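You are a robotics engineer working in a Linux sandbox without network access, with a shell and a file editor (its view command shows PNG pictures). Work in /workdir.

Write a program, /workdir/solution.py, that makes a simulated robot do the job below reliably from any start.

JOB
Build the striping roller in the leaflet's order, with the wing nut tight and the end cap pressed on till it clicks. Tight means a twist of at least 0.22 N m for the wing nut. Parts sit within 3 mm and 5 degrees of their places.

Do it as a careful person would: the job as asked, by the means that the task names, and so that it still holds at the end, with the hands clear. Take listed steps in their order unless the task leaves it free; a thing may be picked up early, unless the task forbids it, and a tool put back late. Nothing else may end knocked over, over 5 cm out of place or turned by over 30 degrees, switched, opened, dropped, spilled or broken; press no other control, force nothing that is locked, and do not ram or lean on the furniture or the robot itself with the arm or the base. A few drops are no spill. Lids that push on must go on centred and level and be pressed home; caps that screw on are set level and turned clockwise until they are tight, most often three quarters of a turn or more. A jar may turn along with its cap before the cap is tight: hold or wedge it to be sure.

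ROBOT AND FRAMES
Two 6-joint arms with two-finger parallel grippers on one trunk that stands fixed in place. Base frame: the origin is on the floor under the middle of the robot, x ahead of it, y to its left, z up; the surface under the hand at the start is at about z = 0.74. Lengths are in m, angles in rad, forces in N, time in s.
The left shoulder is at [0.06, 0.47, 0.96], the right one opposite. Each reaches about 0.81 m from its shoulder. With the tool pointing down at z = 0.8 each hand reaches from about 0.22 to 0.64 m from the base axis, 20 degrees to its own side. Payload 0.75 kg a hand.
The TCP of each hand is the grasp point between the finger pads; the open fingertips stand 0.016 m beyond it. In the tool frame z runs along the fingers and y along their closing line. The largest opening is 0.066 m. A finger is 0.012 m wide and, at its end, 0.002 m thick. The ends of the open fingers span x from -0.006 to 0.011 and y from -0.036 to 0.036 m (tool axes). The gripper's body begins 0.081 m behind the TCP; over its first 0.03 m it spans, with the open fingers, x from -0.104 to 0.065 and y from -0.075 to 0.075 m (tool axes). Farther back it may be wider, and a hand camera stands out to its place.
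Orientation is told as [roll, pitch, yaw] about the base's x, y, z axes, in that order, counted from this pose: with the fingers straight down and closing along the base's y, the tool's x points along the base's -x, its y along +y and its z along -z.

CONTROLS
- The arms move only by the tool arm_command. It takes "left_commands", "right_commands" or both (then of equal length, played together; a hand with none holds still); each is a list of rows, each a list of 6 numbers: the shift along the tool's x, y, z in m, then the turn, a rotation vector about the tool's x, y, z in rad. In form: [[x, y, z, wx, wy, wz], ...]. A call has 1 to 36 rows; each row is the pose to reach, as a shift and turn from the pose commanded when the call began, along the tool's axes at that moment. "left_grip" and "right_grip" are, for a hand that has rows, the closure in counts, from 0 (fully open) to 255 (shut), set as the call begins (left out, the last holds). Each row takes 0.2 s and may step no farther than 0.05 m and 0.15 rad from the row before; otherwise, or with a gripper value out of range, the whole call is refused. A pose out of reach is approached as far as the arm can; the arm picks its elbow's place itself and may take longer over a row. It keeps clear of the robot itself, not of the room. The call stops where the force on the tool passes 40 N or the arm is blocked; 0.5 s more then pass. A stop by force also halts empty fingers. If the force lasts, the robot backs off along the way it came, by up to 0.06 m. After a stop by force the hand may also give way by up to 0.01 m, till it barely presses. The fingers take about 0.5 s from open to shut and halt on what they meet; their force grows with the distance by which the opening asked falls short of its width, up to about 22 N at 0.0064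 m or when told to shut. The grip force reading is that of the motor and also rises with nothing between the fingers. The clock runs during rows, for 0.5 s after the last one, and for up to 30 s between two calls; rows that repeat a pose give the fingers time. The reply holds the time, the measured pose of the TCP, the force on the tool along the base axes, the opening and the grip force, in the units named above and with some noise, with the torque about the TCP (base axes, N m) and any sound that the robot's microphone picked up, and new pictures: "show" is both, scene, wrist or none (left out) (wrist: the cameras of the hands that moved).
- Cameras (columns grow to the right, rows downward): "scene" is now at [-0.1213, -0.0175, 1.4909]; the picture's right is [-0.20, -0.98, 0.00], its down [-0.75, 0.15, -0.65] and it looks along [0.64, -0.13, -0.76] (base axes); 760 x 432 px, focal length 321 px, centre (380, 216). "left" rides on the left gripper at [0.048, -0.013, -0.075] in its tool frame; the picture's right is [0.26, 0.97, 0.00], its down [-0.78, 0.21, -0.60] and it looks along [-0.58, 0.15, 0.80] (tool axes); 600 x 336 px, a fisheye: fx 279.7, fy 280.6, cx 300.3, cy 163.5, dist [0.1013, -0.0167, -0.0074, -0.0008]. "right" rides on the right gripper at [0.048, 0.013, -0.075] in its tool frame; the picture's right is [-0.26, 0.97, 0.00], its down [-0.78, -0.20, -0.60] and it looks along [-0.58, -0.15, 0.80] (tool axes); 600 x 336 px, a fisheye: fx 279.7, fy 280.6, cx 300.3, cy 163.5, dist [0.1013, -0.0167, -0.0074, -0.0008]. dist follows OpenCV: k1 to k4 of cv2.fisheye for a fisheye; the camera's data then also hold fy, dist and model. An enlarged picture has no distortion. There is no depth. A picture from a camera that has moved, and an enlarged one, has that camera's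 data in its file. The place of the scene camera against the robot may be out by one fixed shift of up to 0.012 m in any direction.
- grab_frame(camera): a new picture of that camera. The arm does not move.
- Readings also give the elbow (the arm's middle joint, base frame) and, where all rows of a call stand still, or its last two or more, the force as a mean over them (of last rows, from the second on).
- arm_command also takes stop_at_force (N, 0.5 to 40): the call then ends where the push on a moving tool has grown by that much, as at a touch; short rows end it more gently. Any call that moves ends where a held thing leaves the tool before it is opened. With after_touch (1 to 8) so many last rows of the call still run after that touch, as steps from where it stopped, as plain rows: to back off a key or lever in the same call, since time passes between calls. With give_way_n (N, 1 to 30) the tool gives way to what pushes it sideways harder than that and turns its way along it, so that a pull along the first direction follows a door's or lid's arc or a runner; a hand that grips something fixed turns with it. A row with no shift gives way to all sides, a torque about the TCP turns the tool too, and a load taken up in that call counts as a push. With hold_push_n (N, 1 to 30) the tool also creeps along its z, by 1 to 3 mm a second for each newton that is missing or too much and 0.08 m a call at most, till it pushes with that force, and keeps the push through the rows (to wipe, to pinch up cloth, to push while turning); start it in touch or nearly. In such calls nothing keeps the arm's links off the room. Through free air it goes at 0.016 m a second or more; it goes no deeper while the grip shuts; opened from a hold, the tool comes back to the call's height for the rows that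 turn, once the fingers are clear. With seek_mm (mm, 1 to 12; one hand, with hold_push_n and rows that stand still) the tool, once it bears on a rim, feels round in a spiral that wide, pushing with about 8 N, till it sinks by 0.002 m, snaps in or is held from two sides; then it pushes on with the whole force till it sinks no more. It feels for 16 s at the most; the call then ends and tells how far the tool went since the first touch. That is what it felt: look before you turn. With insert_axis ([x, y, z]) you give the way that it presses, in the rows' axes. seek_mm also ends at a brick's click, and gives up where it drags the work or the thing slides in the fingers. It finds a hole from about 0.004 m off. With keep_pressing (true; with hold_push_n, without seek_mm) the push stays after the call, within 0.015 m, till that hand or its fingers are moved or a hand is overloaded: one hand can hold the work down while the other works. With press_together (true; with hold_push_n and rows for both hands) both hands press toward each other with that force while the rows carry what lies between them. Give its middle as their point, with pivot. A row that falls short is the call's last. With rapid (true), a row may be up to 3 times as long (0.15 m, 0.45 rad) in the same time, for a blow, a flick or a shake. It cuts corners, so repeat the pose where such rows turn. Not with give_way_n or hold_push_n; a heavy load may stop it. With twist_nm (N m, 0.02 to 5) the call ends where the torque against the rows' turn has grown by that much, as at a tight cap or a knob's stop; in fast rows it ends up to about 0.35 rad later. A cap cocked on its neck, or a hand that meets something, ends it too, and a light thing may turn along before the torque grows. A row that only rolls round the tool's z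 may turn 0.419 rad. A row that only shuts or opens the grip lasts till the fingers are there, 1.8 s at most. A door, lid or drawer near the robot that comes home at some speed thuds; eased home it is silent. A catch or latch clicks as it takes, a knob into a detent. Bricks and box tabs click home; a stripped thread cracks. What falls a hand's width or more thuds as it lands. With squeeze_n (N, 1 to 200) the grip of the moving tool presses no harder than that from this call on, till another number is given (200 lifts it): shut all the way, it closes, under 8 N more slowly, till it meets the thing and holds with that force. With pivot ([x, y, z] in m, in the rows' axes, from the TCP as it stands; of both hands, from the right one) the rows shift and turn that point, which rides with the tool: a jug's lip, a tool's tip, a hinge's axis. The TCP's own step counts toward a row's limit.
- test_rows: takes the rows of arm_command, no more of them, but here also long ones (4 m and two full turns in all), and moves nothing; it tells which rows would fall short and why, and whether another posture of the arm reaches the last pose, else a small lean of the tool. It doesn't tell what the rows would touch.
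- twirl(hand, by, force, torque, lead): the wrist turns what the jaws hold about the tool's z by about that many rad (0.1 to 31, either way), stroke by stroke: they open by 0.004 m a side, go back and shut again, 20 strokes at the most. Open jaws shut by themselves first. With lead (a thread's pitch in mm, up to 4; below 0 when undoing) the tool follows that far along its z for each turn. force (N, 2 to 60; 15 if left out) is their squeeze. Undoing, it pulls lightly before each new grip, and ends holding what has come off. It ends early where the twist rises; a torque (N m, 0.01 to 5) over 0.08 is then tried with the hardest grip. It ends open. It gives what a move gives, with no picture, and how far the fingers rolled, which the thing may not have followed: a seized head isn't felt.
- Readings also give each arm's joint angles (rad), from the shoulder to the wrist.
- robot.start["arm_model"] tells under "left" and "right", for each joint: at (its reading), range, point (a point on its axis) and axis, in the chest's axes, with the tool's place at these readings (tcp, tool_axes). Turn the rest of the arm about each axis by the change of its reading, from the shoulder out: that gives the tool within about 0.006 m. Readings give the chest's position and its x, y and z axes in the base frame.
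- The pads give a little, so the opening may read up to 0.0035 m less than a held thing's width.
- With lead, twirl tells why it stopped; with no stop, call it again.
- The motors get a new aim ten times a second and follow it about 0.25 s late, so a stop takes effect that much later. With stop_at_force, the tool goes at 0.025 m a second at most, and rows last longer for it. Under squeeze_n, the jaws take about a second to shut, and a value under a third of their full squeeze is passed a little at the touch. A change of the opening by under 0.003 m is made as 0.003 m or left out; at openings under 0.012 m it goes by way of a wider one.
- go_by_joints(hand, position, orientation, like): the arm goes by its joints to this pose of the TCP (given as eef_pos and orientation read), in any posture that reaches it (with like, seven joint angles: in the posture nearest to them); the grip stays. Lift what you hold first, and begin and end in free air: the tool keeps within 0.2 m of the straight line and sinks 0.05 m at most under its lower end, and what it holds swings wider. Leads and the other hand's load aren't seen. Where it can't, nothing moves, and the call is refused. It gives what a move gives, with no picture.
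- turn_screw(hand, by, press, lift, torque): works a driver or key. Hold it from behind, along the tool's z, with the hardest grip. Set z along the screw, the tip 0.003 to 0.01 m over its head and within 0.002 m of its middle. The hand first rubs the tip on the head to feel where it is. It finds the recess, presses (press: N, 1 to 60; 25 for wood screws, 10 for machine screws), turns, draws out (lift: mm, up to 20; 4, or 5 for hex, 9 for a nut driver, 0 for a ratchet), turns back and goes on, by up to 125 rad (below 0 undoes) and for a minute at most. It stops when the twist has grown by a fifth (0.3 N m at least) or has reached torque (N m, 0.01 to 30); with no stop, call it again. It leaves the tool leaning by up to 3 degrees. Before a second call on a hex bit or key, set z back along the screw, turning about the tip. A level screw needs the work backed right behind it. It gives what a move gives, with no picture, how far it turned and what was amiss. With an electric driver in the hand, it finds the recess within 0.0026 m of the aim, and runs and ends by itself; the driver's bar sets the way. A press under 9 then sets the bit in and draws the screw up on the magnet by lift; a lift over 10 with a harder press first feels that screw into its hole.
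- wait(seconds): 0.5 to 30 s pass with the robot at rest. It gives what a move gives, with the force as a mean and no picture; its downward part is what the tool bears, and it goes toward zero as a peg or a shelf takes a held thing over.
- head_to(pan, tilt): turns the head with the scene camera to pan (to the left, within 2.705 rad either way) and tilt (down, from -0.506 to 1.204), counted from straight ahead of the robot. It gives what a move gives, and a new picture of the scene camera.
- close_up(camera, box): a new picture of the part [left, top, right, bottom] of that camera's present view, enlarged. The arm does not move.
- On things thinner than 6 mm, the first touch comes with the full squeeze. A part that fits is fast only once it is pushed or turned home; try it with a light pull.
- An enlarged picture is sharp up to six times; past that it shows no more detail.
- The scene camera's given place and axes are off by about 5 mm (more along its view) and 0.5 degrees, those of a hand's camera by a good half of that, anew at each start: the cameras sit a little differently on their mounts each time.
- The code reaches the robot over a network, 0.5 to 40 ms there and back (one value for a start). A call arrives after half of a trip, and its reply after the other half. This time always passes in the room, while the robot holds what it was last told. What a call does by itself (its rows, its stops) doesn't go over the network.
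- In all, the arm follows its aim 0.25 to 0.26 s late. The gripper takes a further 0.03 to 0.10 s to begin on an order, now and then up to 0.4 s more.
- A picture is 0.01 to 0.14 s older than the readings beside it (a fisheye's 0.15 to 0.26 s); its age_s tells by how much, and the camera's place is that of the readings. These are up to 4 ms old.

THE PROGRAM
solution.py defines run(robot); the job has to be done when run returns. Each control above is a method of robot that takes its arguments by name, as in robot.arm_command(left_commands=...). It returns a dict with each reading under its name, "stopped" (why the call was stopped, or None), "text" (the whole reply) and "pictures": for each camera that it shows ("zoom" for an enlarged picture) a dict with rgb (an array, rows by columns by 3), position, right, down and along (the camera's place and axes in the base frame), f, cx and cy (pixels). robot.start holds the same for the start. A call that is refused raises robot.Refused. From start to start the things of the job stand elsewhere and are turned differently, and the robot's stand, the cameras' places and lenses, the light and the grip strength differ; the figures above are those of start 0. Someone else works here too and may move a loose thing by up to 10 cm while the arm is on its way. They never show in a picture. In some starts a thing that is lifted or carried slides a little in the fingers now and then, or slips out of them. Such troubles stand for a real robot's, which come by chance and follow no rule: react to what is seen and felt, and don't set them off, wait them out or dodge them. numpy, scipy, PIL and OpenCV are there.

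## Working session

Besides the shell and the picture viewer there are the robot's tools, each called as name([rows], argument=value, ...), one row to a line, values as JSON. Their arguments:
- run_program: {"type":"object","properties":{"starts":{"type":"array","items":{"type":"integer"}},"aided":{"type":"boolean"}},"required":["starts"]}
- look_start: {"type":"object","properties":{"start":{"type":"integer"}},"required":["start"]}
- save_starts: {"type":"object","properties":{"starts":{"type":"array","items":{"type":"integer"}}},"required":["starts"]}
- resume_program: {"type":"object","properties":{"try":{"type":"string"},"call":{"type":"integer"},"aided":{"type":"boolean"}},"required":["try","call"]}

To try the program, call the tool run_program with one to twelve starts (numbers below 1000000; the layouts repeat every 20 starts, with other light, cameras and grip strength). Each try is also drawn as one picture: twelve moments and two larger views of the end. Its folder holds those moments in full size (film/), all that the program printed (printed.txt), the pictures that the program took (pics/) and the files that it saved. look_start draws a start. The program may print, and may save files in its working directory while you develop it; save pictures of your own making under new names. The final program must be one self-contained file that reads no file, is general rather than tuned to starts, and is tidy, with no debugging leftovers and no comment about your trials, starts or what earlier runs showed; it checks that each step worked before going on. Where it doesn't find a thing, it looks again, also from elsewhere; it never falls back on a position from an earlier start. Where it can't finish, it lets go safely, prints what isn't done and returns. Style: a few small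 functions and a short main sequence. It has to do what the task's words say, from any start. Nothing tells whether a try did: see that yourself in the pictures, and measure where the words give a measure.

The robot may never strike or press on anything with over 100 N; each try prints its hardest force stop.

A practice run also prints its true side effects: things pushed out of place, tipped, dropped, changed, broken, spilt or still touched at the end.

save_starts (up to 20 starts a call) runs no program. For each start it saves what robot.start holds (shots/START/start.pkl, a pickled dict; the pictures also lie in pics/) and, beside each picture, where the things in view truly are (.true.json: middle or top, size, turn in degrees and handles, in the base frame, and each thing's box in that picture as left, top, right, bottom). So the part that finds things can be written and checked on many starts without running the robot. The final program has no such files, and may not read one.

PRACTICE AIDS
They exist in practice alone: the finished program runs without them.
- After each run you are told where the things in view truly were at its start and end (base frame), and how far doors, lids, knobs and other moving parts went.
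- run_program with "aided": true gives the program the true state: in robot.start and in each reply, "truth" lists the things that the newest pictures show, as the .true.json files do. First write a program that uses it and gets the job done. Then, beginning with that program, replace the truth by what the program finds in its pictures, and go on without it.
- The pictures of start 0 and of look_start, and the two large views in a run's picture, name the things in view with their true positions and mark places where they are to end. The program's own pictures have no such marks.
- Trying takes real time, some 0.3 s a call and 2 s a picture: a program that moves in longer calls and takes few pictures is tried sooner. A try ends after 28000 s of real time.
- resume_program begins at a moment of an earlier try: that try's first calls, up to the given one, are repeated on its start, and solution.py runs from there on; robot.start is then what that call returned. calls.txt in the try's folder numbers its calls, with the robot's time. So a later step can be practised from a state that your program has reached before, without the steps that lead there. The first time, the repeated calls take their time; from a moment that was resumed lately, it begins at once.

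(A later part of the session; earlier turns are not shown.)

```bash
cd /workdir; cp -r src /tmp/src_045; wc -l src/*.py; cat build.sh; cat src/h_nut.py src/i_run.py
```

```text
  167 src/a_shapes.py
  184 src/b_view.py
  113 src/c_scene.py
  210 src/d_arm.py
  194 src/e_hand.py
  154 src/f_fetch.py
  204 src/g_mount.py
  124 src/h_nut.py
   20 src/i_run.py
 1370 total
cd /workdir; cat src/*.py "$@" > solution.py; python3 -m pyflakes solution.py 2>/dev/null; cd /tmp && python3 -c "exec(open('/workdir/solution.py').read())"
# ---------------------------------------------------------------------------------- the wing nut
# The hand cannot stand over the axle, so it turns the nut in strokes, swinging round it while it
# leans. Yaw and wings are angles from the arm's own direction, and a stroke lowers both.

LEAN, SWING = 50, 38  # the hand's tilt, and how far the arm can then yaw either way
WINGS_AT_START = 40  # and again when the nut meets the disc
GRIPS = (0, 15, 40), (90, 5, 12)  # on hub and wing tips: the yaw against the wings, its play ahead and behind
TWIST, TIGHT = 0.38, 0.27  # N m aimed at and accepted: the job's 0.22 and a margin for the reading


def axes_at(hand, at):
    up = hand.axle.axes[:, 2]
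    side = unit(np.cross(up, hand.outward(at)))
    return np.c_[np.cross(side, up), side, up]


def stance(hand, at, yaw, q):
    """Joint angles that set the fingertips on both sides of this point of the axle."""
    axes = axes_at(hand, at) @ aim(yaw, LEAN)
    return hand.linkage.inverse(at - axes @ hand.corner, axes, q, upright=False)


def sweep(hand, track, start, end, **options):
    """Swings from yaw to yaw, with the fingertips at the places that track gives for each."""
    path = [hand.q]
    for yaw in np.linspace(start, end, int(abs(end - start) / 8) + 2)[1:]:
        path.append(stance(hand, track(yaw), yaw, path[-1]))
    hand.play(path[1:], **options)


def see_nut(hand, at, within):
    """The place of the nut's foot, the angle of its wings, and its gap to the end disc."""
    axes, shape, disc = axes_at(hand, at), PARTS["wing nut"].shape, PARTS["end disc"]
    turns = [axes @ turn(np.radians(spin) * UP) for spin in range(0, 180, 5)]
    for least, within, layers in ((0.56, within, 3), (0.48, within + 0.007, 7)):
        view = hand.view(at + 0.004 * UP, 0.03 + within)
        places = view.lattice(at, within, within, layers)
        fits = sorted((view.search(shape, places, turns[i:i + 6], keep=1)[0] for i in range(0, 36, 6)), key=score_of)
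        nut = max((view.refine(shape, fit, [STIFF, STIFF, FREE]) for fit in fits[-layers:]), key=score_of)
        if nut.score > least:
            up = nut.axes[:, 2]
            under = view.best(disc.shape, nut.at - np.arange(0.006, 0.02, 0.0005)[:, None] * up, [nut.axes], STIFF)
            return nut.at, wrap(heading(nut.axes[:, 0] @ axes)), (nut.at - under.at) @ up - disc.height
    raise Hitch("the wing nut is not seen on the axle")


def yaw_to_grip(wings):
    """The yaw that starts the longest stroke."""
    return max(min(SWING, wrap(wings + angle) + ahead) for angle, ahead, behind in GRIPS
               if wrap(wings + angle) - behind < SWING)


def can_grip(wings, yaw):
    return any(-behind - 1 < wrap(yaw - wings - angle) < ahead + 6 for angle, ahead, behind in GRIPS)


def learn_track(hand):
    """Where the nut's foot seems to be at each yaw, as the factors of a parabola."""
    def nearest(yaw):
        return places[min(places, key=lambda known: abs(known - yaw))]

    up, yaws = hand.axle.axes[:, 2], [0, -25, -SWING, 25, SWING]
    hand.travel(hand.axle.at + 0.045 * UP, LEAN)
    hand.bring(hand.tip, hand.axle.at + 0.005 * up)
    places = {0: see_nut(hand, hand.axle.at - 0.022 * up, 0.01)[0]}
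    for start, end in zip([0] + yaws, yaws):
        sweep(hand, lambda yaw: nearest(yaw) + 0.016 * up, start, end)
        places[end] = see_nut(hand, nearest(end), 0.012)[0]
    return np.polyfit(list(places), list(places.values()), 2)


def stroke(hand, track, yaw, seated):
    """Grips and swings; gives the yaw and twist reached. On the disc it goes in steps and rests to feel the twist."""
    twist = 0
    for end in np.linspace(-10, -SWING, 5) if seated else [-SWING]:
        if end < yaw and twist < TWIST:
            sweep(hand, track, yaw, end, grip=SHUT, pause=4 * (hand.width > 0.06))
            yaw = end
            if seated:
                hand.call("wait", seconds=1.5)
                twist = hand.torque @ hand.axle.axes[:, 2]
    return yaw, twist


def turn_nut(hand):
    """Turns the nut stroke by stroke until it stands on the disc and bears the twist."""
    up, curve, lift = hand.axle.axes[:, 2], learn_track(hand), 0.006

    def foot(yaw):
        return np.array([yaw ** 2, yaw, 1]) @ curve

    def track(yaw):
        return foot(yaw) + lift * up

    yaw, goal, leeway = SWING, SWING, 0.003
    for _ in range(80):
        sweep(hand, track, yaw, goal, grip=OPEN, pause=4 * (hand.width < 0.06))
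        at, wings, gap = see_nut(hand, foot(goal), 0.004)
        curve[2] += (at - foot(goal)) * [0.3, 0.3, 1]
        low = 0.004 - (hand.tip - at) @ up
        yaw, goal, lift = goal, yaw_to_grip(wings), np.clip(lift + 0.5 * low, 0.002, 0.01)
        if not can_grip(wings, yaw) or abs(low) > leeway:
            leeway += 0.0007
            continue
        end, twist = stroke(hand, track, yaw, gap < 0.0005)
        if twist > TIGHT:
            print(f"The wing nut bears {twist:.2f} N m.")
            return
        yaw, goal, leeway = end, yaw_to_grip(wrap(wings + end - yaw)), 0.003
    raise Hitch("the wing nut did not get tight")


def tighten(bench):
    bench.left.park()
    for tries_left in range(7, -1, -1):
        try:
            return turn_nut(bench.right)
        except Hitch:
            if not tries_left:
                raise
        finally:
            recover(bench.right)


# --------------------------------------------------------------------------------------- the job

def run(robot):
    bench = Bench(robot)
    steps = bench.todo
    try:
        prepare(bench)
        while steps:
            mount(bench, steps[0])
            if steps[0] == "wing nut":
                tighten(bench)
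            steps.pop(0)
        print("The roller is built.")
    except Hitch as hitch:
        print(f"Not done: {', '.join(steps)}; {hitch.args[0]}.")
    for hand in bench.hands:
        try:
            recover(hand) if steps else hand.park()
        except Hitch:
            print(f"The {hand.side} hand could not be cleared.")
```

```bash
cd /workdir; cat src/g_mount.py src/f_fetch.py
```

```text
# -------------------------------------------------------------------------------- work at the axle

def watch(left, tilt=TILT, shown=0):
    """A view from the left hand's post that takes in the axle's top and this much more of it."""
    left.travel(left.post, tilt, height=0)
    return left.view(left.axle.at - shown / 2 * UP, 0.042 + 0.35 * shown)


def axle_in(view, axle, length, within):
    """The axle's tip within this of an earlier fit, and as far away; length is how much of it shows."""
    fit = view.locate(rod(length), axle.at, axle.axes, within, 0.002, stiffness=max(STIFF, 0.003 / length))
    at = view.eye + unit(fit.at - view.eye) * np.linalg.norm(axle.at - view.eye)
    return fit._replace(at=at) if fit.score > 0.55 else axle._replace(score=fit.score)


def seen_by_right(right, name, bare):
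    """The held part and, sideways, what shows of the axle under it; also gives that side."""
    def in_part(points):
        x, y, z = np.moveaxis((axle.at + points @ axle.axes.T - held.at) @ held.axes, -1, 0)
        return (np.hypot(x, y) < part.radius + 0.001) & (z > -0.001) & (z < part.height + 0.001)

    part, axle = PARTS[name], right.axle
    view = right.view(right.held.at - 0.005 * UP, max(1.3 * span_of(name) + 0.008, 0.03))
    held = view.locate(part.shape, right.held.at, right.held.axes, 0.002)
    if held.score < 0.5 or not right.grips(name):
        check_load(right, name)
        held = right.held
    right.hold(held)
    shape = view.uncovered(rod(bare, with_tip=False), axle.at, axle.axes, in_part)
    if len(shape.points) >= 8:
        fit = view.locate(shape, axle.at, axle.axes, 0.005, 0.001, stiffness=STIFF if bare > 0.04 else 0.15)
        if fit.score > 0.35:
            axle = fit
        elif len(shape.points) > 24:
            raise Hitch("the right camera has lost the axle")
    side = unit(np.cross(axle.axes[:, 2], right.axle.at - view.eye))
    return held, axle._replace(at=right.axle.at + (axle.at - right.axle.at) @ side * side), side


def gauge(bench, name, backdrop):
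    """By both hands' cameras: the way across to the axle, the gap over its tip, and the lean of the held part."""
    left, right = bench.hands
    held, axle, side = seen_by_right(right, name, bench.bare)
    up, way = axle.axes[:, 2], axle.at - held.at
    to_left = turn(np.cross(up, left.axle.axes[:, 2]))
    view = left.view(left.axle.at, 0.042)
    axle2 = view.follow(backdrop, left.axle) if -way @ up > 0.002 else left.axle
    at, axes = axle2.at - to_left @ way, to_left @ held.axes
    shape = view.uncovered(PARTS[name].shape, at, axes, right.in_fingers)
    held2 = view.without(backdrop).locate(shape, at, axes, 0.006 if bench.tips else 0.012, 0.003, (-0.04, 0, 0.04))
    if held2.score < 0.3 or held2.axes[:, 2] @ axes[:, 2] < 0.97:
        raise Hitch(f"the {name} cannot be made out over the axle")
    side2 = unit(np.cross(axle2.axes[:, 2], axle2.at - view.eye))
    rise2, way2 = unit(np.cross(side2, axle2.at - view.eye)), axle2.at - held2.at
    way = np.linalg.solve([side, side2 @ to_left, rise2 @ to_left], [way @ side, way2 @ side2, way2 @ rise2])
    bench.tips.append((held.at + way)[2])
    stray = bench.tips[-1] - np.median(bench.tips[-5:])
    way -= (stray - np.clip(stray, -0.0015, 0.0015)) * up
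    right.axle = axle._replace(at=held.at + way)
    leans = [(up - held.axes[:, 2]) @ side, (axle2.axes - held2.axes)[:, 2] @ side2, 0]
    return way - way @ up * up, -way @ up, np.linalg.solve([side, side2 @ to_left, up], leans)


def thread(bench, name):
    """Lines the held part up over the axle and lowers it, again and again until it is seen to be on."""
    hand = bench.right
    hand.travel(hand.axle.at + 0.05 * UP, hand.tilt, hand.roll)
    check_load(hand, name)
    backdrop = watch(bench.left)
    bench.left.axle = axle_in(backdrop, bench.left.axle, min(bench.bare, 0.04), 0.007)
    if bench.left.axle.score < 0.42:
        raise Hitch("the left camera has lost the axle")
    hand.bring(hand.held.at, hand.axle.at + 0.014 * UP, hand.attitude(hand.held.axes[:, 2], hand.axle.axes[:, 2]))
    for _ in range(18):
        across, gap, lean = gauge(bench, name, backdrop)
        up = hand.axle.axes[:, 2]
        if hand.threaded:
            return
        if gap > 0.007 and np.linalg.norm(lean) > 0.025:
            hand.bring(hand.held.at, hand.held.at + across + (0.009 - gap) * up, hand.attitude(up, unit(up + lean)))
        else:
            hand.settle(hand.at + across + (0.0042 - gap) * up)
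            if 0.0015 < gap < 0.008 and np.linalg.norm(across) < 0.003:
                hand.nudge(-0.012 * up, step=0.003, planar=True)
    raise Hitch(f"the {name} did not go onto the axle")


def start_nut(hand):
    """Swings the held nut round before it meets the thread; so it gets tight where the fingers can push its wings."""
    up, path, hand.goal = hand.axle.axes[:, 2], [], hand.at
    for share in 1, 0.6, 0.6:
        short = 0.0135 - (hand.axle.at - hand.held.at) @ up
        if short > 0.0015:
            hand.nudge(-share * short * up, step=0.004)
    swing = wrap(WINGS_AT_START + hand.azimuth(hand.held.at) - heading(hand.held.axes[:, 0]))
    with suppress(Hitch):
        for spin in turn(np.radians(np.linspace(0, np.clip(swing, -36, 36), 10))[:, None] * up):
            at = hand.held.at + spin @ (hand.at - hand.held.at)
            path.append(hand.linkage.inverse(at, spin @ hand.axes, (path or [hand.q])[-1], upright=False))
    path = [hand.q] + [q for q in path if q[ELBOW] > 0.55]  # a straighter arm strays from its readings
    hand.play(path)
    hand.grip(OPEN)
    hand.play(path[::-2] + path[:1])


def press(hand):
    """Pushes down the axle, harder and harder until it clicks or the fingers slip, and eases off."""
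    up, start, q = hand.axle.axes[:, 2], hand.at, hand.q
    for force in np.arange(5, 31, 2.5):
        if not hand.clicked and (start - hand.at) @ up < 0.009:
            hand.push(q, -force * up)
    hand.push(hand.q, -0.5 * up, rows=10)


def let_go(hand, name):
    """Slides the held part farther down the axle and lets it go."""
    up = hand.axle.axes[:, 2]
    if name == "wing nut":
        start_nut(hand)
    else:
        if name == "end cap":
            press(hand)
        else:
            hand.nudge(-0.01 * up, step=0.004)
        hand.grip(OPEN)
    hand.load = None
    hand.line(hand.at - 0.04 * hand.outward(hand.at) + 0.06 * UP)


def grip_again(hand, name, depth):
    """Grips a part that hangs on the axle with its foot this far under the tip."""
    hand.travel(hand.axle.at + 0.05 * UP)
    hand.bring(hand.tip, hand.axle.at + (PARTS[name].grip - depth) * hand.axle.axes[:, 2])
    hand.settle(hand.goal)
    hand.grip(SHUT)
    if not hand.grips(name):
        raise Hitch(f"the grip on the {name} is wrong")
    hand.hold(hand.axle._replace(at=hand.axle.at - depth * hand.axle.axes[:, 2]))


def depth_on_axle(bench, name):
    """How far under the tip a part of this name is seen, over those that were there before; None if it is not."""
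    part, left, best, found = PARTS[name], bench.left, 0.47, None
    spins = np.radians(range(0, 180, 10) if name == "wing nut" else [0])
    for tilt, shown in (TILT, min(bench.bare, 0.055)), (20, bench.bare), (30, bench.bare):
        view = watch(left, tilt, shown)
        axle = left.axle if tilt == TILT else axle_in(view, left.axle, max(bench.bare - part.height, 0.01), 0.018)
        up = axle.axes[:, 2]
        side = unit(np.cross(up, axle.at - view.eye))
        places = np.array([axle.at - depth * up + aside * side for aside in np.arange(-0.005, 0.0051, 0.001)
                           for depth in np.arange(0, 0.012 if name == "end cap" else 1.15 * shown + 0.004, 0.001)])
        for fit in view.search(part.shape, places, axle.axes @ turn(spins[:, None] * UP)):
            score, at, _ = view.refine(part.shape, fit, STIFF)
            if score > best and (axle.at - at) @ up < bench.bare + 0.011:
                best, found = score, (axle.at - at) @ up
        if best > 0.6:
            break
    return found


def find_axle_anew(bench):
    bench.tips.clear()
    for hand in bench.hands:
        with suppress(Hitch):
            find_axle(hand, hand.axle.at, bench.bare)


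def inspect(bench, name):
    """How far under the tip the part is; where it is not seen, a second look follows."""
    depth = depth_on_axle(bench, name)
    if depth is not None:
        return depth
    find_axle_anew(bench)
    return depth_on_axle(bench, name)


def mount(bench, name):
    """Puts one part on the axle, with new tries after a hitch, until it has slid down or, as the cap, clicked."""
    trouble, depth = f"the {name} did not get to its place", None
    enough = 0 if name == "wing nut" else min(0.05, 0.85 * bench.bare)
    for _ in range(8):
        at_axle = depth is not None
        try:
            if at_axle:
                grip_again(bench.right, name, CAP_DEPTH if name == "end cap" else depth)
            else:
                fetch(bench, name)
                at_axle = True
                thread(bench, name)
            let_go(bench.right, name)
        except Hitch as hitch:
            trouble, taken_back = hitch.args[0], at_axle and bench.right.carries
            for hand in bench.hands:
                recover(hand)
            if taken_back:
                at_axle = False
                find_axle_anew(bench)
        depth = inspect(bench, name) if at_axle else None
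        if depth is not None and (bench.right.clicked if name == "end cap" else depth > enough):
            bench.bare -= PARTS[name].height
            return
    raise Hitch(trouble)


# -------------------------------------------------------------------------------- fetching parts

class Bench:
    """The two hands and what is known of the work."""

    def __init__(self, robot):
        self.robot, self.head = robot, None
        self.left, self.right = self.hands = Hand(robot, "left"), Hand(robot, "right")
        self.frame = []  # its pieces, as the scene camera has them
        self.spots = []  # places that surely lie on the board
        self.todo = list(LEAFLET)
        self.misses = []  # the things, hands and tilts with which taking a part has failed
        self.tips = []  # heights of the axle's tip, as the right hand has measured them
        self.bare = AXLE_LENGTH  # how much of the axle is still free

    def views(self):
        """Pictures of the board with the hands out of the way, from one head pose after the other."""
        for hand in self.hands:
            hand.park()
        height, width = self.robot.start["pictures"]["scene"]["rgb"].shape[:2]
        for pose in HEAD_POSES:
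            if pose != self.head:
                self.robot.head_to(pan=pose[0], tilt=pose[1])
                self.head = pose
            box = [0.25 * width, 0.25 * height, 0.75 * width, 0.75 * height]
            yield View(self.robot.close_up(camera="scene", box=box)["pictures"]["zoom"])


def room(hand, at, obstacles, tilt=TILT):
    """How far the fingers and the gripper stay from the obstacles when they grip here."""
    out, gaps = hand.outward(at), []
    for thing in obstacles:
        ahead, aside, height = (thing.at - at) @ out, abs(np.cross(thing.at - at, out)[2]), thing.height
        gap = np.hypot(ahead, max(0, aside - 0.036)) - 0.008
        if tilt != STEEP and height > 0.02:
            clear = ahead - min(0.045, height - 0.115), -ahead - 0.11 - height, aside - min(0.078, 0.03 + 0.6 * height)
            gap = min(gap, max(clear))
        elif height > 0.08:
            gap = min(gap, np.hypot(ahead, aside) - 0.1)
        gaps.append(gap - thing.radius)
    return min(gaps)


def free_spot(bench, obstacles, steep=None):
    """A clear place on the board at which both hands can grip; the hand given as steep can do so upright, too."""
    def merit(at):
        clear = min(np.linalg.norm(at - thing.at) - thing.radius - 0.025 for thing in obstacles)
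        beyond = max(hand.distance(at) - (0.56 if hand is steep else 0.645) for hand in bench.hands)
        gaps = [room(hand, at, obstacles) for hand in bench.hands] + [room(steep, at, obstacles, STEEP) if steep else 1]
        return min(0.03, clear, *gaps) - 2 * max(0, beyond) - 0.02 * abs(bench.right.distance(at) - 0.58)

    return max(bench.spots, key=merit)


def find_axle(hand, guess, bare):
    """Closes in on the axle's tip over a few stands, each given as how far short of it and over it."""
    stands = [(0.15, 0.02), (0.15, 0.04)] if hand.side == "left" else [(0.14, 0.02), (0.07, 0.02), (0.02, 0.02)]
    fit, within, leans = Fit(0, guess, np.eye(3)), 0.045, np.arange(-0.15, 0.16, 0.03)
    for short, over in stands:
        for aside in (0, 0.01, -0.01, 0.02):
            hand.post = fit.at - short * hand.outward(guess) + (over + aside) * UP
            hand.travel(hand.post, height=0)
            view = hand.view(fit.at - 0.02 * UP, within + 0.025)
            found, sure = view.locate_axle(fit.at, fit.axes, within, leans, min(bare, 0.06))
            if found.score > (0.55 if sure else 0.7 if aside == 0.02 else 1):
                break
        else:
            raise Hitch("the axle was not found")
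        fit, within, leans = found, 0.02, (-0.03, 0, 0.03)
    hand.axle = fit
    hand.park()


def prepare(bench):
    """Finds the frame and the board; then each hand finds its own fingers and the axle."""
    for hand in bench.hands:
        hand.jump_to(hand.home)
    for view in bench.views():
        bench.frame = find_frame(view)
        things = [thing for thing in find_parts(view, bench.frame, LEAFLET) if thing.score > 0.66]
        if bench.frame and len(things) > 5:
            break
    else:
        raise Hitch("the frame and the parts were not found")
    hull = cv2.convexHull(np.float32([thing.at[:2] for thing in things + bench.frame[:1]]))
    bench.spots = [np.r_[at, BOARD_Z] for at in PLAN[::6, ::6].reshape(-1, 2)
                   if cv2.pointPolygonTest(hull, tuple(at), False) >= 0]
    spot = free_spot(bench, things + bench.frame)
    for hand in bench.hands:
        for reach in (0.52, 0.49, 0.55, 0.46):
            hand.travel(spot + (reach - hand.distance(spot)) * hand.outward(spot) + 0.125 * UP, tilt=0)
            if hand.find_fingers():
                break
        else:
            raise Hitch(f"the {hand.side} camera did not find its fingers")
        hand.line(np.r_[hand.at[:2], CARRY_Z], TILT)
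        find_axle(hand, bench.frame[0].at + AXLE_HEIGHT * UP, bench.bare)


def awkwardness(hand, thing, tilt, others):
    """Grows with the reach, and jumps at the arm's limit, near the trunk and where the fingers lack room."""
    reach, gap = hand.distance(thing.at), room(hand, thing.at, others, tilt)
    near_trunk = tilt == TILT and (thing.at - 0.2 * hand.outward(thing.at))[0] < 0.2
    return reach / 2 + 1.5 * (reach > 0.69) + 1.5 * near_trunk + 1.5 * (gap < 0) + 100 * max(0, -gap)


def choose(bench, name, ready):
    """The part of this name that is best to take, the hand and tilt for it, and what else stands on the board."""
    options = []
    for view in bench.views():
        things = find_parts(view, bench.frame, bench.todo)
        for thing in (thing for thing in things if thing.name == name):
            others = [other for other in things if other.score > 0.5 and not overlap(thing, other)] + bench.frame
            misses = [way for miss, way in bench.misses if overlap(thing, miss)]
            doubt = 8 * max(0, 0.72 - thing.score) + 2 * len(misses)
            for hand, tilt in product(bench.hands, REACH):
                detour = (hand is bench.left) + 1.5 * (tilt == STEEP) if ready else 1.5 * (tilt == TILT)
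                effort = detour + awkwardness(hand, thing, tilt, others) + 2 * misses.count((hand, tilt))
                if hand.distance(thing.at) < REACH[tilt] and room(hand, thing.at, bench.frame, tilt) > -0.015:
                    options.append((doubt + effort, doubt, thing, hand, tilt, others))
        if any(option[1] < 1 for option in options):
            break
    if not options:
        raise Hitch(f"no {name} was seen within reach")
    return min(options, key=lambda option: option[0])[2:]


def pass_on(bench, hand, thing, others, shift):
    """Sets the held part down where both hands reach it; from a steep grip, with any wings along the right arm."""
    nut, roll = thing.name == "wing nut", hand.roll
    spot = free_spot(bench, others, hand if nut or hand.tilt == STEEP else None)
    if nut and hand.tilt == STEEP:
        wings = heading(hand.held.axes[:, 0]) + hand.azimuth(spot) - hand.azimuth(hand.at)
        roll = wrap(roll + wings - bench.right.azimuth(spot) - 8)
    low = all(room(hand, at, bench.frame, hand.tilt) > 0.01 for at in np.linspace(thing.at, spot, 12))
    at = spot + shift - aim(hand.azimuth(spot), hand.tilt, roll) @ hand.load.at
    put(hand, at, hand.tilt, roll, at[2] + 0.05 if low else CARRY_Z)


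def fetch(bench, name):
    """Gets a part of this name into the right hand; the wing nut is first laid so that its hub can be gripped."""
    ready = name != "wing nut"
    for _ in range(4):
        thing, hand, tilt, others = choose(bench, name, ready)
        bench.misses.append((thing, (hand, tilt)))
        shift = pick(hand, thing, tilt)
        bench.misses.clear()
        if ready and hand is bench.right and tilt == TILT:
            return
        pass_on(bench, hand, thing, others, shift)
        ready = ready or tilt == STEEP
    raise Hitch(f"the {name} did not get into the right hand's reach")
```

```bash
cd /workdir; cat src/d_arm.py src/e_hand.py
```

```text
# ------------------------------------------------------------------------------------------ arms

DOWN = np.diag([-1.0, 1.0, -1.0])  # the tool's axes at zero roll, pitch and yaw
JOINTS = [0, 1, 3, 4, 5, 6]  # the readings that belong to real joints
ELBOW = 2
SIDEWAYS = [0, 3, 5]  # the joints that take the tool out of the arm's upright plane
SOFTNESS = np.array([2.7, 2.7, 2.7, 8, 8, 8]) / 1000  # rad per N m
OPEN, SHUT = 0, 255


def aim(azimuth, tilt, roll=0):
    """Tool axes for fingers that lean outward along azimuth."""
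    return turn(np.radians(azimuth) * UP) @ turn([0, -np.radians(tilt), 0]) @ DOWN @ turn(np.radians(roll) * UP)


class Linkage:
    """The geometry of one arm. Joint angles q are in rad."""

    def __init__(self, start, side):
        model, chest = start["arm_model"][side], np.array(start["chest position"])
        self.rest, self.points, self.axes = (np.array(model[key])[JOINTS] for key in ("at", "point", "axis"))
        self.points, self.axes = self.points + chest, unit(self.axes)
        self.tcp = model["tcp"] + chest
        self.tool = Rotation.from_matrix(np.transpose(model["tool_axes"])).as_matrix()

    def forward(self, q):
        """The tool's place and axes, then the joints' places and axes."""
        rotation, shift, points, axes = np.eye(3), np.zeros(3), [], []
        for point, axis, step in zip(self.points, self.axes, turn(self.axes * (q - self.rest)[:, None])):
            points.append(rotation @ point + shift)
            axes.append(rotation @ axis)
            shift, rotation = shift + rotation @ (point - step @ point), rotation @ step
        return rotation @ self.tcp + shift, rotation @ self.tool, np.array(points), np.array(axes)

    def jacobian(self, q):
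        at, _, points, axes = self.forward(q)
        return np.vstack([np.cross(axes, at - points).T, axes.T])

    def inverse(self, at, axes, q, upright=True):
        """The joint angles near q for this pose; upright keeps the forearm from rolling."""
        free = np.array([1, 1, 1, not upright, 1, 1])
        q, weights = q * free, np.repeat([1, 0.2], 3)
        for _ in range(60):
            here, facing = self.forward(q)[:2]
            error = weights * np.r_[at - here, rotvec(axes @ facing.T)]
            slopes = weights[:, None] * self.jacobian(q) * free
            step = np.linalg.solve(slopes.T @ slopes + 1e-7 * np.eye(6), slopes.T @ error)
            q = q + step / max(1, np.abs(step).max() / 0.3)
            if np.abs(step).max() < 1e-5:
                break
        if np.abs(error).max() > 0.001 or q[ELBOW] < 0.25:
            raise Hitch("a place is out of reach")
        return q

    def order_for(self, q, lag):
        """What to command so that the soft joints come to rest at q; lag is the sign of their last move."""
        tcp, _, points, axes = self.forward(q)
        shoulder, elbow, wrist = points[[1, 2, 4]]
        masses = [(0.79, 0.3 * shoulder + 0.7 * elbow), (0.74, (elbow + wrist) / 2), (0.115, wrist),
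                  (0.65, (wrist + tcp) / 2)]
        upper, lower = (sum(np.cross(at - points[j], -9.81 * kg * UP) @ axes[j] for kg, at in masses[j - 1:])
                        for j in (1, 2))
        sag = np.array([0, 4 + 2.17 * upper, 2.6 * lower, 0, 1.5, 0])
        friction = np.array([2 + 0.2 * upper, 3.5 + 1.65 * upper, 2.2 * lower, 0, 2.5, 0])
        return q + (friction * lag - sag) / 1000


class Arm:
    """Moves one arm so that its readings end up where they are wanted."""

    def __init__(self, robot, side):
        self.robot, self.side, self.linkage = robot, side, Linkage(robot.start, side)
        self.shoulder = self.linkage.points[1]
        self.read(robot.start)
        self.goal, self.sent = self.at, (self.at, self.axes)
        self.order, self.lag, self.tilt, self.roll = self.q, np.zeros(6), 0, 0
        self.clicked = False

    def read(self, reply):
        self.at, self.width = np.array(reply[self.side + "_eef_pos"]), reply[self.side + "_gripper_width"]
        self.axes = Rotation.from_euler("xyz", reply[self.side + "_orientation"]).as_matrix() @ DOWN
        self.torque = np.array(reply[self.side + "_wrist_torque"])
        q = np.array(reply[self.side + "_joint angles"])[JOINTS]
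        slopes = self.linkage.jacobian(q)[:3]
        error = self.at - self.linkage.forward(q)[0]
        self.q = q + np.linalg.solve(slopes.T @ slopes + 1e-3 * np.eye(6), slopes.T @ error)

    def call(self, control, **arguments):
        try:
            reply = getattr(self.robot, control)(**arguments)
        except self.robot.Refused as refusal:
            raise Hitch(f"a move was refused ({refusal})") from None
        self.read(reply)
        self.clicked |= bool(re.search("heard:.*(click|snap)", reply["text"]))
        if reply["stopped"] or "out of reach" in reply["text"]:
            self.sent = self.at, self.axes
            raise Stop(reply["stopped"] or "a move fell short")

    def distance(self, at):
        return np.hypot(*(at - self.shoulder)[:2])

    def outward(self, at):
        return unit((at - self.shoulder) * [1, 1, 0])

    def azimuth(self, at):
        return heading(at - self.shoulder)

    def solve(self, at, tilt, roll, q):
        """Joint angles for this pose. The tilt gives a little where the wrist would be straight and lock."""
        q = self.linkage.inverse(at, aim(self.azimuth(at), tilt, roll), q)
        give = np.copysign(max(0, 1.2 - abs(np.degrees(q[4]))), q[4])
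        return self.linkage.inverse(at, aim(self.azimuth(at), tilt - give, roll), q)

    def send(self, poses, grip=None, **options):
        """Commands these poses in rows of a lawful length."""
        rows = [self.sent]
        for at, axes in poses:
            before, facing = rows[-1]
            spin = rotvec(facing.T @ axes)
            count = int(max(np.linalg.norm(at - before) / 0.048, np.linalg.norm(spin) / 0.145)) + 1
            rows += [(before + t * (at - before), facing @ turn(t * spin)) for t in np.arange(1, count + 1) / count]
        if grip is not None:
            options[self.side + "_grip"] = grip
        for first in range(1, len(rows), 36):
            (before, facing), batch = self.sent, rows[first:first + 36]
            options[self.side + "_commands"] = [np.r_[(at - before) @ facing, rotvec(facing.T @ axes)].tolist()
                                                for at, axes in batch]
            self.call("arm_command", **options)
            self.sent = batch[-1]

    def play(self, path, planar=False, pause=0, **options):
        """Goes through these joint angles after a pause of some rows; planar allows no move sideways."""
        q, lag, orders = self.q, self.lag, []
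        for goal in path:
            before, lag = lag, np.clip(lag + (goal - q) / 0.0007, -1, 1)
            if not orders and np.abs(lag - before)[1:3].max() > 0.5:
                orders.append(self.linkage.order_for(q, lag))
            q = goal
            orders.append(self.linkage.order_for(q, lag))
        orders = np.array(orders + orders[-1:])
        if planar:
            orders[:, SIDEWAYS], lag[0] = self.order[SIDEWAYS], self.lag[0]
        self.order, self.lag = orders[-1], lag
        self.send([self.sent] * pause + [self.linkage.forward(order)[:2] for order in orders], **options)

    def line(self, at, tilt=None, roll=None, step=0.03, **options):
        """Goes straight to this place and eases in."""
        start = np.r_[self.at, self.tilt, self.roll]
        end = np.r_[at, self.tilt if tilt is None else tilt, self.roll if roll is None else roll]
        length = np.linalg.norm(at - self.at)
        count = int(max(length / step, np.abs(end - start)[3:].max() / 6)) + 1
        rows = [*range(1, count), *([count - 0.4, count - 0.1] if length / count > 0.004 else []), count]
        path = [self.q]
        for row in rows:
            pose = start + (end - start) * row / count
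            path.append(self.solve(pose[:3], *pose[3:], path[-1]))
        self.goal, self.tilt, self.roll = end[:3], *end[3:]
        self.play(path[1:], **options)

    def nudge(self, shift, **options):
        self.line(self.goal + shift, **options)

    def jump(self, q):
        """Goes to these joint angles, whatever was commanded before."""
        self.lag = np.sign(q - self.q)
        self.order, like = self.linkage.order_for(q, self.lag), np.zeros(7)
        like[JOINTS] = self.order
        at, axes = self.linkage.forward(self.order)[:2]
        angles = Rotation.from_matrix(axes @ DOWN).as_euler("xyz")
        self.call("go_by_joints", hand=self.side, position=at.tolist(), orientation=angles.tolist(), like=like.tolist())
        self.goal, self.sent = self.at, (at, axes)

    def jump_to(self, at, tilt=TILT):
        swing = np.radians(self.azimuth(at)) * self.linkage.axes[0, 2]
        self.jump(self.solve(at, tilt, 0, np.array([swing, 0.4, 1.5, 0, 0.6, 0])))
        self.goal, self.tilt, self.roll = at, tilt, 0

    def settle(self, at):
        """Comes to within a millimetre of this place: first from above in the arm's plane, then sideways."""
        out, self.goal = self.outward(at), at
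        for attempt in range(8):
            error = at - self.at
            if abs(error @ out) < 0.0007 and abs(error[2]) < 0.002:
                break
            self.goal = self.goal + 0.4 * (attempt > 0) * (error @ out * out + error[2] * UP)
            self.play([self.solve(self.goal + h * UP, self.tilt, self.roll, self.q) for h in (0.004, 0.002, 0.0006, 0)],
                      planar=True)
        for _ in range(12):
            error = np.radians(self.azimuth(at) - self.azimuth(self.at)) * self.linkage.axes[0, 2]
            if abs(error) * self.distance(at) < 0.0005:
                break
            way = np.sign(error)
            order = self.order[0] + way * max(0.6 * abs(error), 0.0006) + (way - self.lag[0]) * 0.0012
            self.order[0], self.lag[0] = np.clip(order, *(self.q[0] + error + np.array([-0.015, 0.015]))), way
            self.send([self.linkage.forward(self.order)[:2]])

    def push(self, q, force, rows=3):
        """Leads the soft joints beyond q, where the tool bears on something, so that it presses with this force."""
        load = force @ self.linkage.jacobian(q)[:3]
        lag = np.sign(load)
        order = self.linkage.order_for(q, lag) + SOFTNESS * load
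        order[SIDEWAYS], lag[SIDEWAYS] = self.order[SIDEWAYS], self.lag[SIDEWAYS]
        orders = [*np.linspace(self.order, order, rows + 1)[1:], order]
        self.order, self.lag = order, lag
        self.send([self.linkage.forward(order)[:2] for order in orders])

    def grip(self, closure):
        self.send([self.sent] * 4, grip=closure)


# ----------------------------------------------------------------------------------------- hands

class Hand(Arm):
    """An arm with its camera. All places are as this arm's own readings and pictures give them."""

    def __init__(self, robot, side):
        super().__init__(robot, side)
        self.camera = robot.start["pictures"][side]
        self.mount = (self.camera["position"] - self.at) @ self.axes
        self.lens = np.array([self.camera[key] for key in ("right", "down", "along")]) @ self.axes
        self.corner = np.array([0.005, 0, 0.016])  # the middle between the fingers' lower corners, in tool axes
        self.home = self.shoulder + [0.36, -0.03 * np.sign(self.shoulder[1]), 0.04]
        self.axle = None  # the fit of the axle's tip
        self.load = None  # the fit of the held part, in tool axes
        self.post = None  # from where it watches the axle
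        self.source = None  # where the held part was taken: place, tilt and roll

    @property
    def tip(self):
        return self.at + self.axes @ self.corner

    @property
    def held(self):
        return Fit(self.load.score, self.at + self.axes @ self.load.at, self.axes @ self.load.axes)

    @property
    def threaded(self):
        """Whether the held part is on the axle."""
        x, y, z = (self.held.at - self.axle.at) @ self.axle.axes
        return self.clicked or z < -0.003 and np.hypot(x, y) < min(0.005, -0.6 * z)

    @property
    def carries(self):
        """Whether it holds a part that neither lies on the board nor is on the axle."""
        loaded = self.load is not None and self.width > 0.002
        return loaded and self.at[2] > self.source[0][2] + 0.006 and not self.threaded

    def hold(self, fit):
        self.load = Fit(fit.score, (fit.at - self.at) @ self.axes, self.axes.T @ fit.axes)

    def travel(self, at, tilt=TILT, roll=0, height=CARRY_Z):
        """Goes up to this height, over and down to this place."""
        attitude = (TILT, 0) if self.load is None else (self.tilt, self.roll)
        if self.at[2] < height - 0.015:
            self.line(np.r_[self.at[:2], height], *attitude, step=0.04)
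        if at[2] < height:
            self.line(np.r_[at[:2], height], *attitude, step=0.045)
        self.line(at, tilt, roll, step=0.04)

    def park(self):
        if np.linalg.norm(self.goal - self.home) > 0.001:
            self.travel(self.home)

    def view(self, at, half):
        """An enlarged picture that shows at least half around this place."""
        x, y, z = sight = self.lens @ ((at - self.at) @ self.axes - self.mount)
        camera, size = self.camera, np.array(self.camera["rgb"].shape[1::-1])
        angle = np.arctan2(np.hypot(x, y), z)
        angle *= np.polyval(np.r_[camera["dist"][::-1], 1], angle ** 2)
        middle = np.array([camera["cx"], camera["cy"]]) + camera["f"] * angle * unit(np.array([x, y]))
        reach = np.clip(camera["f"] * half / np.linalg.norm(sight), 50, size[1] / 2)
        middle = np.clip(middle, reach, size - reach)
        box = np.r_[middle - reach, middle + reach].tolist()
        return View(self.robot.close_up(camera=self.side, box=box)["pictures"]["zoom"])

    def find(self, name, guess, *searches, **options):
        """Looks for a part near this fit, in one search after the other; each has a reach and a lean in rad."""
        part, fits = PARTS[name], []
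        for within, lean in searches:
            view = self.view(guess.at + 0.005 * UP, 1.3 * span_of(name) + within + 0.004)
            spins = (0,) if name != "wing nut" else range(-84, 85, 12) if lean > 0.06 else (-12, 0, 12)
            fit = view.locate(part.shape, guess.at, guess.axes, within, leans={-lean, 0, lean}, spins=spins, **options)
            fits.append(fit if within < 0.015 or view.coloured_as(part, fit) else fit._replace(score=0))
            if fits[-1].score > 0.6:
                break
        return max(fits, key=score_of)

    def find_fingers(self):
        """Measures where the open fingers end, against the camera; tells whether they were seen."""
        view = self.view(self.tip, 0.05)
        steps = np.arange(-0.009, 0.0091, 0.001)
        places = self.tip + np.stack(np.meshgrid(steps, steps, steps), axis=-1).reshape(-1, 3) @ self.axes.T
        fit = view.best(FINGERS, places, [self.axes], stiffness=0.3)
        if fit.score > 0.55:
            self.corner = (fit.at - self.at) @ self.axes
        return fit.score > 0.55

    def in_fingers(self, points):
        """Whether points, in the held part's axes, lie in one of the fingers."""
        x, y, z = np.moveaxis(self.load.at + points @ self.load.axes.T - self.corner, -1, 0)
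        y = np.abs(y) - self.width / 2
        return (z < 0.0025) & (x < 0.002 - 0.09 * z) & (x > 0.38 * z - 0.012) & (y > -0.001) & (y < 0.005 - 0.65 * z)

    def attitude(self, direction, wanted):
        """The tilt and roll that turn a direction, which rides with the tool, to the wanted one."""
        spin, out = np.degrees(np.cross(direction, wanted)), self.outward(self.at)
        return self.tilt - spin @ np.cross(UP, out), self.roll + spin @ out / np.sin(np.radians(self.tilt))

    def bring(self, point, target, attitude=None):
        """Brings a point that rides with the tool to the target."""
        tilt, roll = attitude or (self.tilt, self.roll)
        self.line(target - aim(self.azimuth(target), tilt, roll) @ ((point - self.at) @ self.axes), tilt, roll)

    def grips(self, name):
        return -0.004 < self.width - 2 * PARTS[name].radius < 0.002


def first_look(hand, thing, tilt):
    """Hovers over a thing that the scene camera has named, and finds it with the hand's camera."""
    hand.travel(thing.at + 0.075 * UP - 0.085 * np.sin(np.radians(tilt)) * hand.outward(thing.at), tilt)
    fit = hand.find(thing.name, Fit(0, thing.at, np.eye(3)), (0.028, 0.07), (0.042, 0.07))
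    if fit.score < 0.55 or fit.axes[2, 2] < 0.96:
        raise Hitch(f"the {thing.name} was not found")
    return fit


def pick(hand, thing, tilt):
    """Takes a part, low on its sides; returns how far it lay from where the scene camera had it."""
    fit = first_look(hand, thing, tilt)
    shift, lean = np.clip(fit.at - thing.at, -0.022, 0.022), np.radians(tilt)
    if tilt == STEEP and thing.name == "wing nut":
        hand.line(hand.at, tilt, wrap(hand.azimuth(fit.at) - heading(fit.axes[:, 0])), grip=110)
    lift = max(PARTS[thing.name].grip, 0.003 * (tilt == STEEP))

    def grasp():
        return fit.at + lift * fit.axes[:, 2] + 0.005 * np.cos(2 * lean) * hand.axes[:, 0]

    for gap, *searches in ((0.035, (0.015, 0), (0.035, 0.05)), (0.014, (0.008, 0), (0.015, 0.05)), (0, (0.008, 0))):
        for _ in range(3):
            level = hand.attitude(hand.axes @ [-np.sin(lean), 0, -np.cos(lean)], fit.axes[:, 2])
            hand.bring(hand.tip, grasp() + gap * fit.axes[:, 2], level if gap and tilt != STEEP else None)
            before, closer = fit, hand.find(thing.name, fit, *searches)
            if closer.score > 0.55:
                fit = closer
            elif closer.score < (0.42 if gap else 0.3):
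                raise Hitch(f"the {thing.name} is no longer seen where it was")
            if np.linalg.norm(fit.at - before.at) < 0.012:
                break
    for _ in range(2):
        if np.abs(grasp() - hand.tip).max() > 0.0012:
            hand.nudge(0.7 * (grasp() - hand.tip))
    hand.grip(SHUT)
    hand.hold(fit._replace(at=fit.at + (hand.tip - fit.at) @ hand.axes[:, 1] * hand.axes[:, 1]))
    hand.source, hand.clicked = (hand.at, hand.tilt, hand.roll), False
    if not hand.grips(thing.name):
        raise Hitch(f"the grip on the {thing.name} is wrong")
    hand.line(hand.at + 0.05 * UP)
    check_load(hand, thing.name)
    return shift


def check_load(hand, name):
    """Looks how the part lies in the fingers."""
    fit = hand.find(name, hand.held, (0.004, 0.05), (0.012, 0.2))
    if fit.score < 0.5 or not hand.grips(name):
        raise Hitch(f"the {name} has slipped")
    hand.hold(fit)


def put(hand, at, tilt, roll, height=CARRY_Z):
    """Lowers the held part until the board bears it, near this place of the TCP, and lets go."""
    hand.travel(at + 0.02 * UP, tilt, roll, height)
    for _ in range(12):
        hand.nudge(-0.004 * UP)
        if hand.at[2] - hand.goal[2] > 0.004:
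            break
    hand.line(hand.at)
    hand.grip(OPEN)
    hand.load = None
    hand.line(hand.at + 0.07 * UP)


def back_off(hand):
    """Rises from wherever the hand is, then draws back, and knows its commanded pose again."""
    back = UP - hand.outward(hand.at)
    for way in 0.035 * UP, 0.02 * back:
        with suppress(Stop):
            hand.send([(hand.sent[0] + share * way, hand.sent[1]) for share in (0.5, 1, 1)])
    at = hand.at + 0.03 * back
    hand.jump_to(np.r_[at[:2], np.clip(at[2], BOARD_Z + 0.1, CARRY_Z + 0.02)], hand.tilt)


def recover(hand):
    """Gets clear after a hitch; what the hand carries goes back to where it lay."""
    if not hand.carries:
        hand.load = None
        hand.grip(OPEN)
    if np.linalg.norm(hand.at - hand.home) > 0.02:
        back_off(hand)
    if hand.load is not None:
        put(hand, *hand.source)
    hand.park()
```

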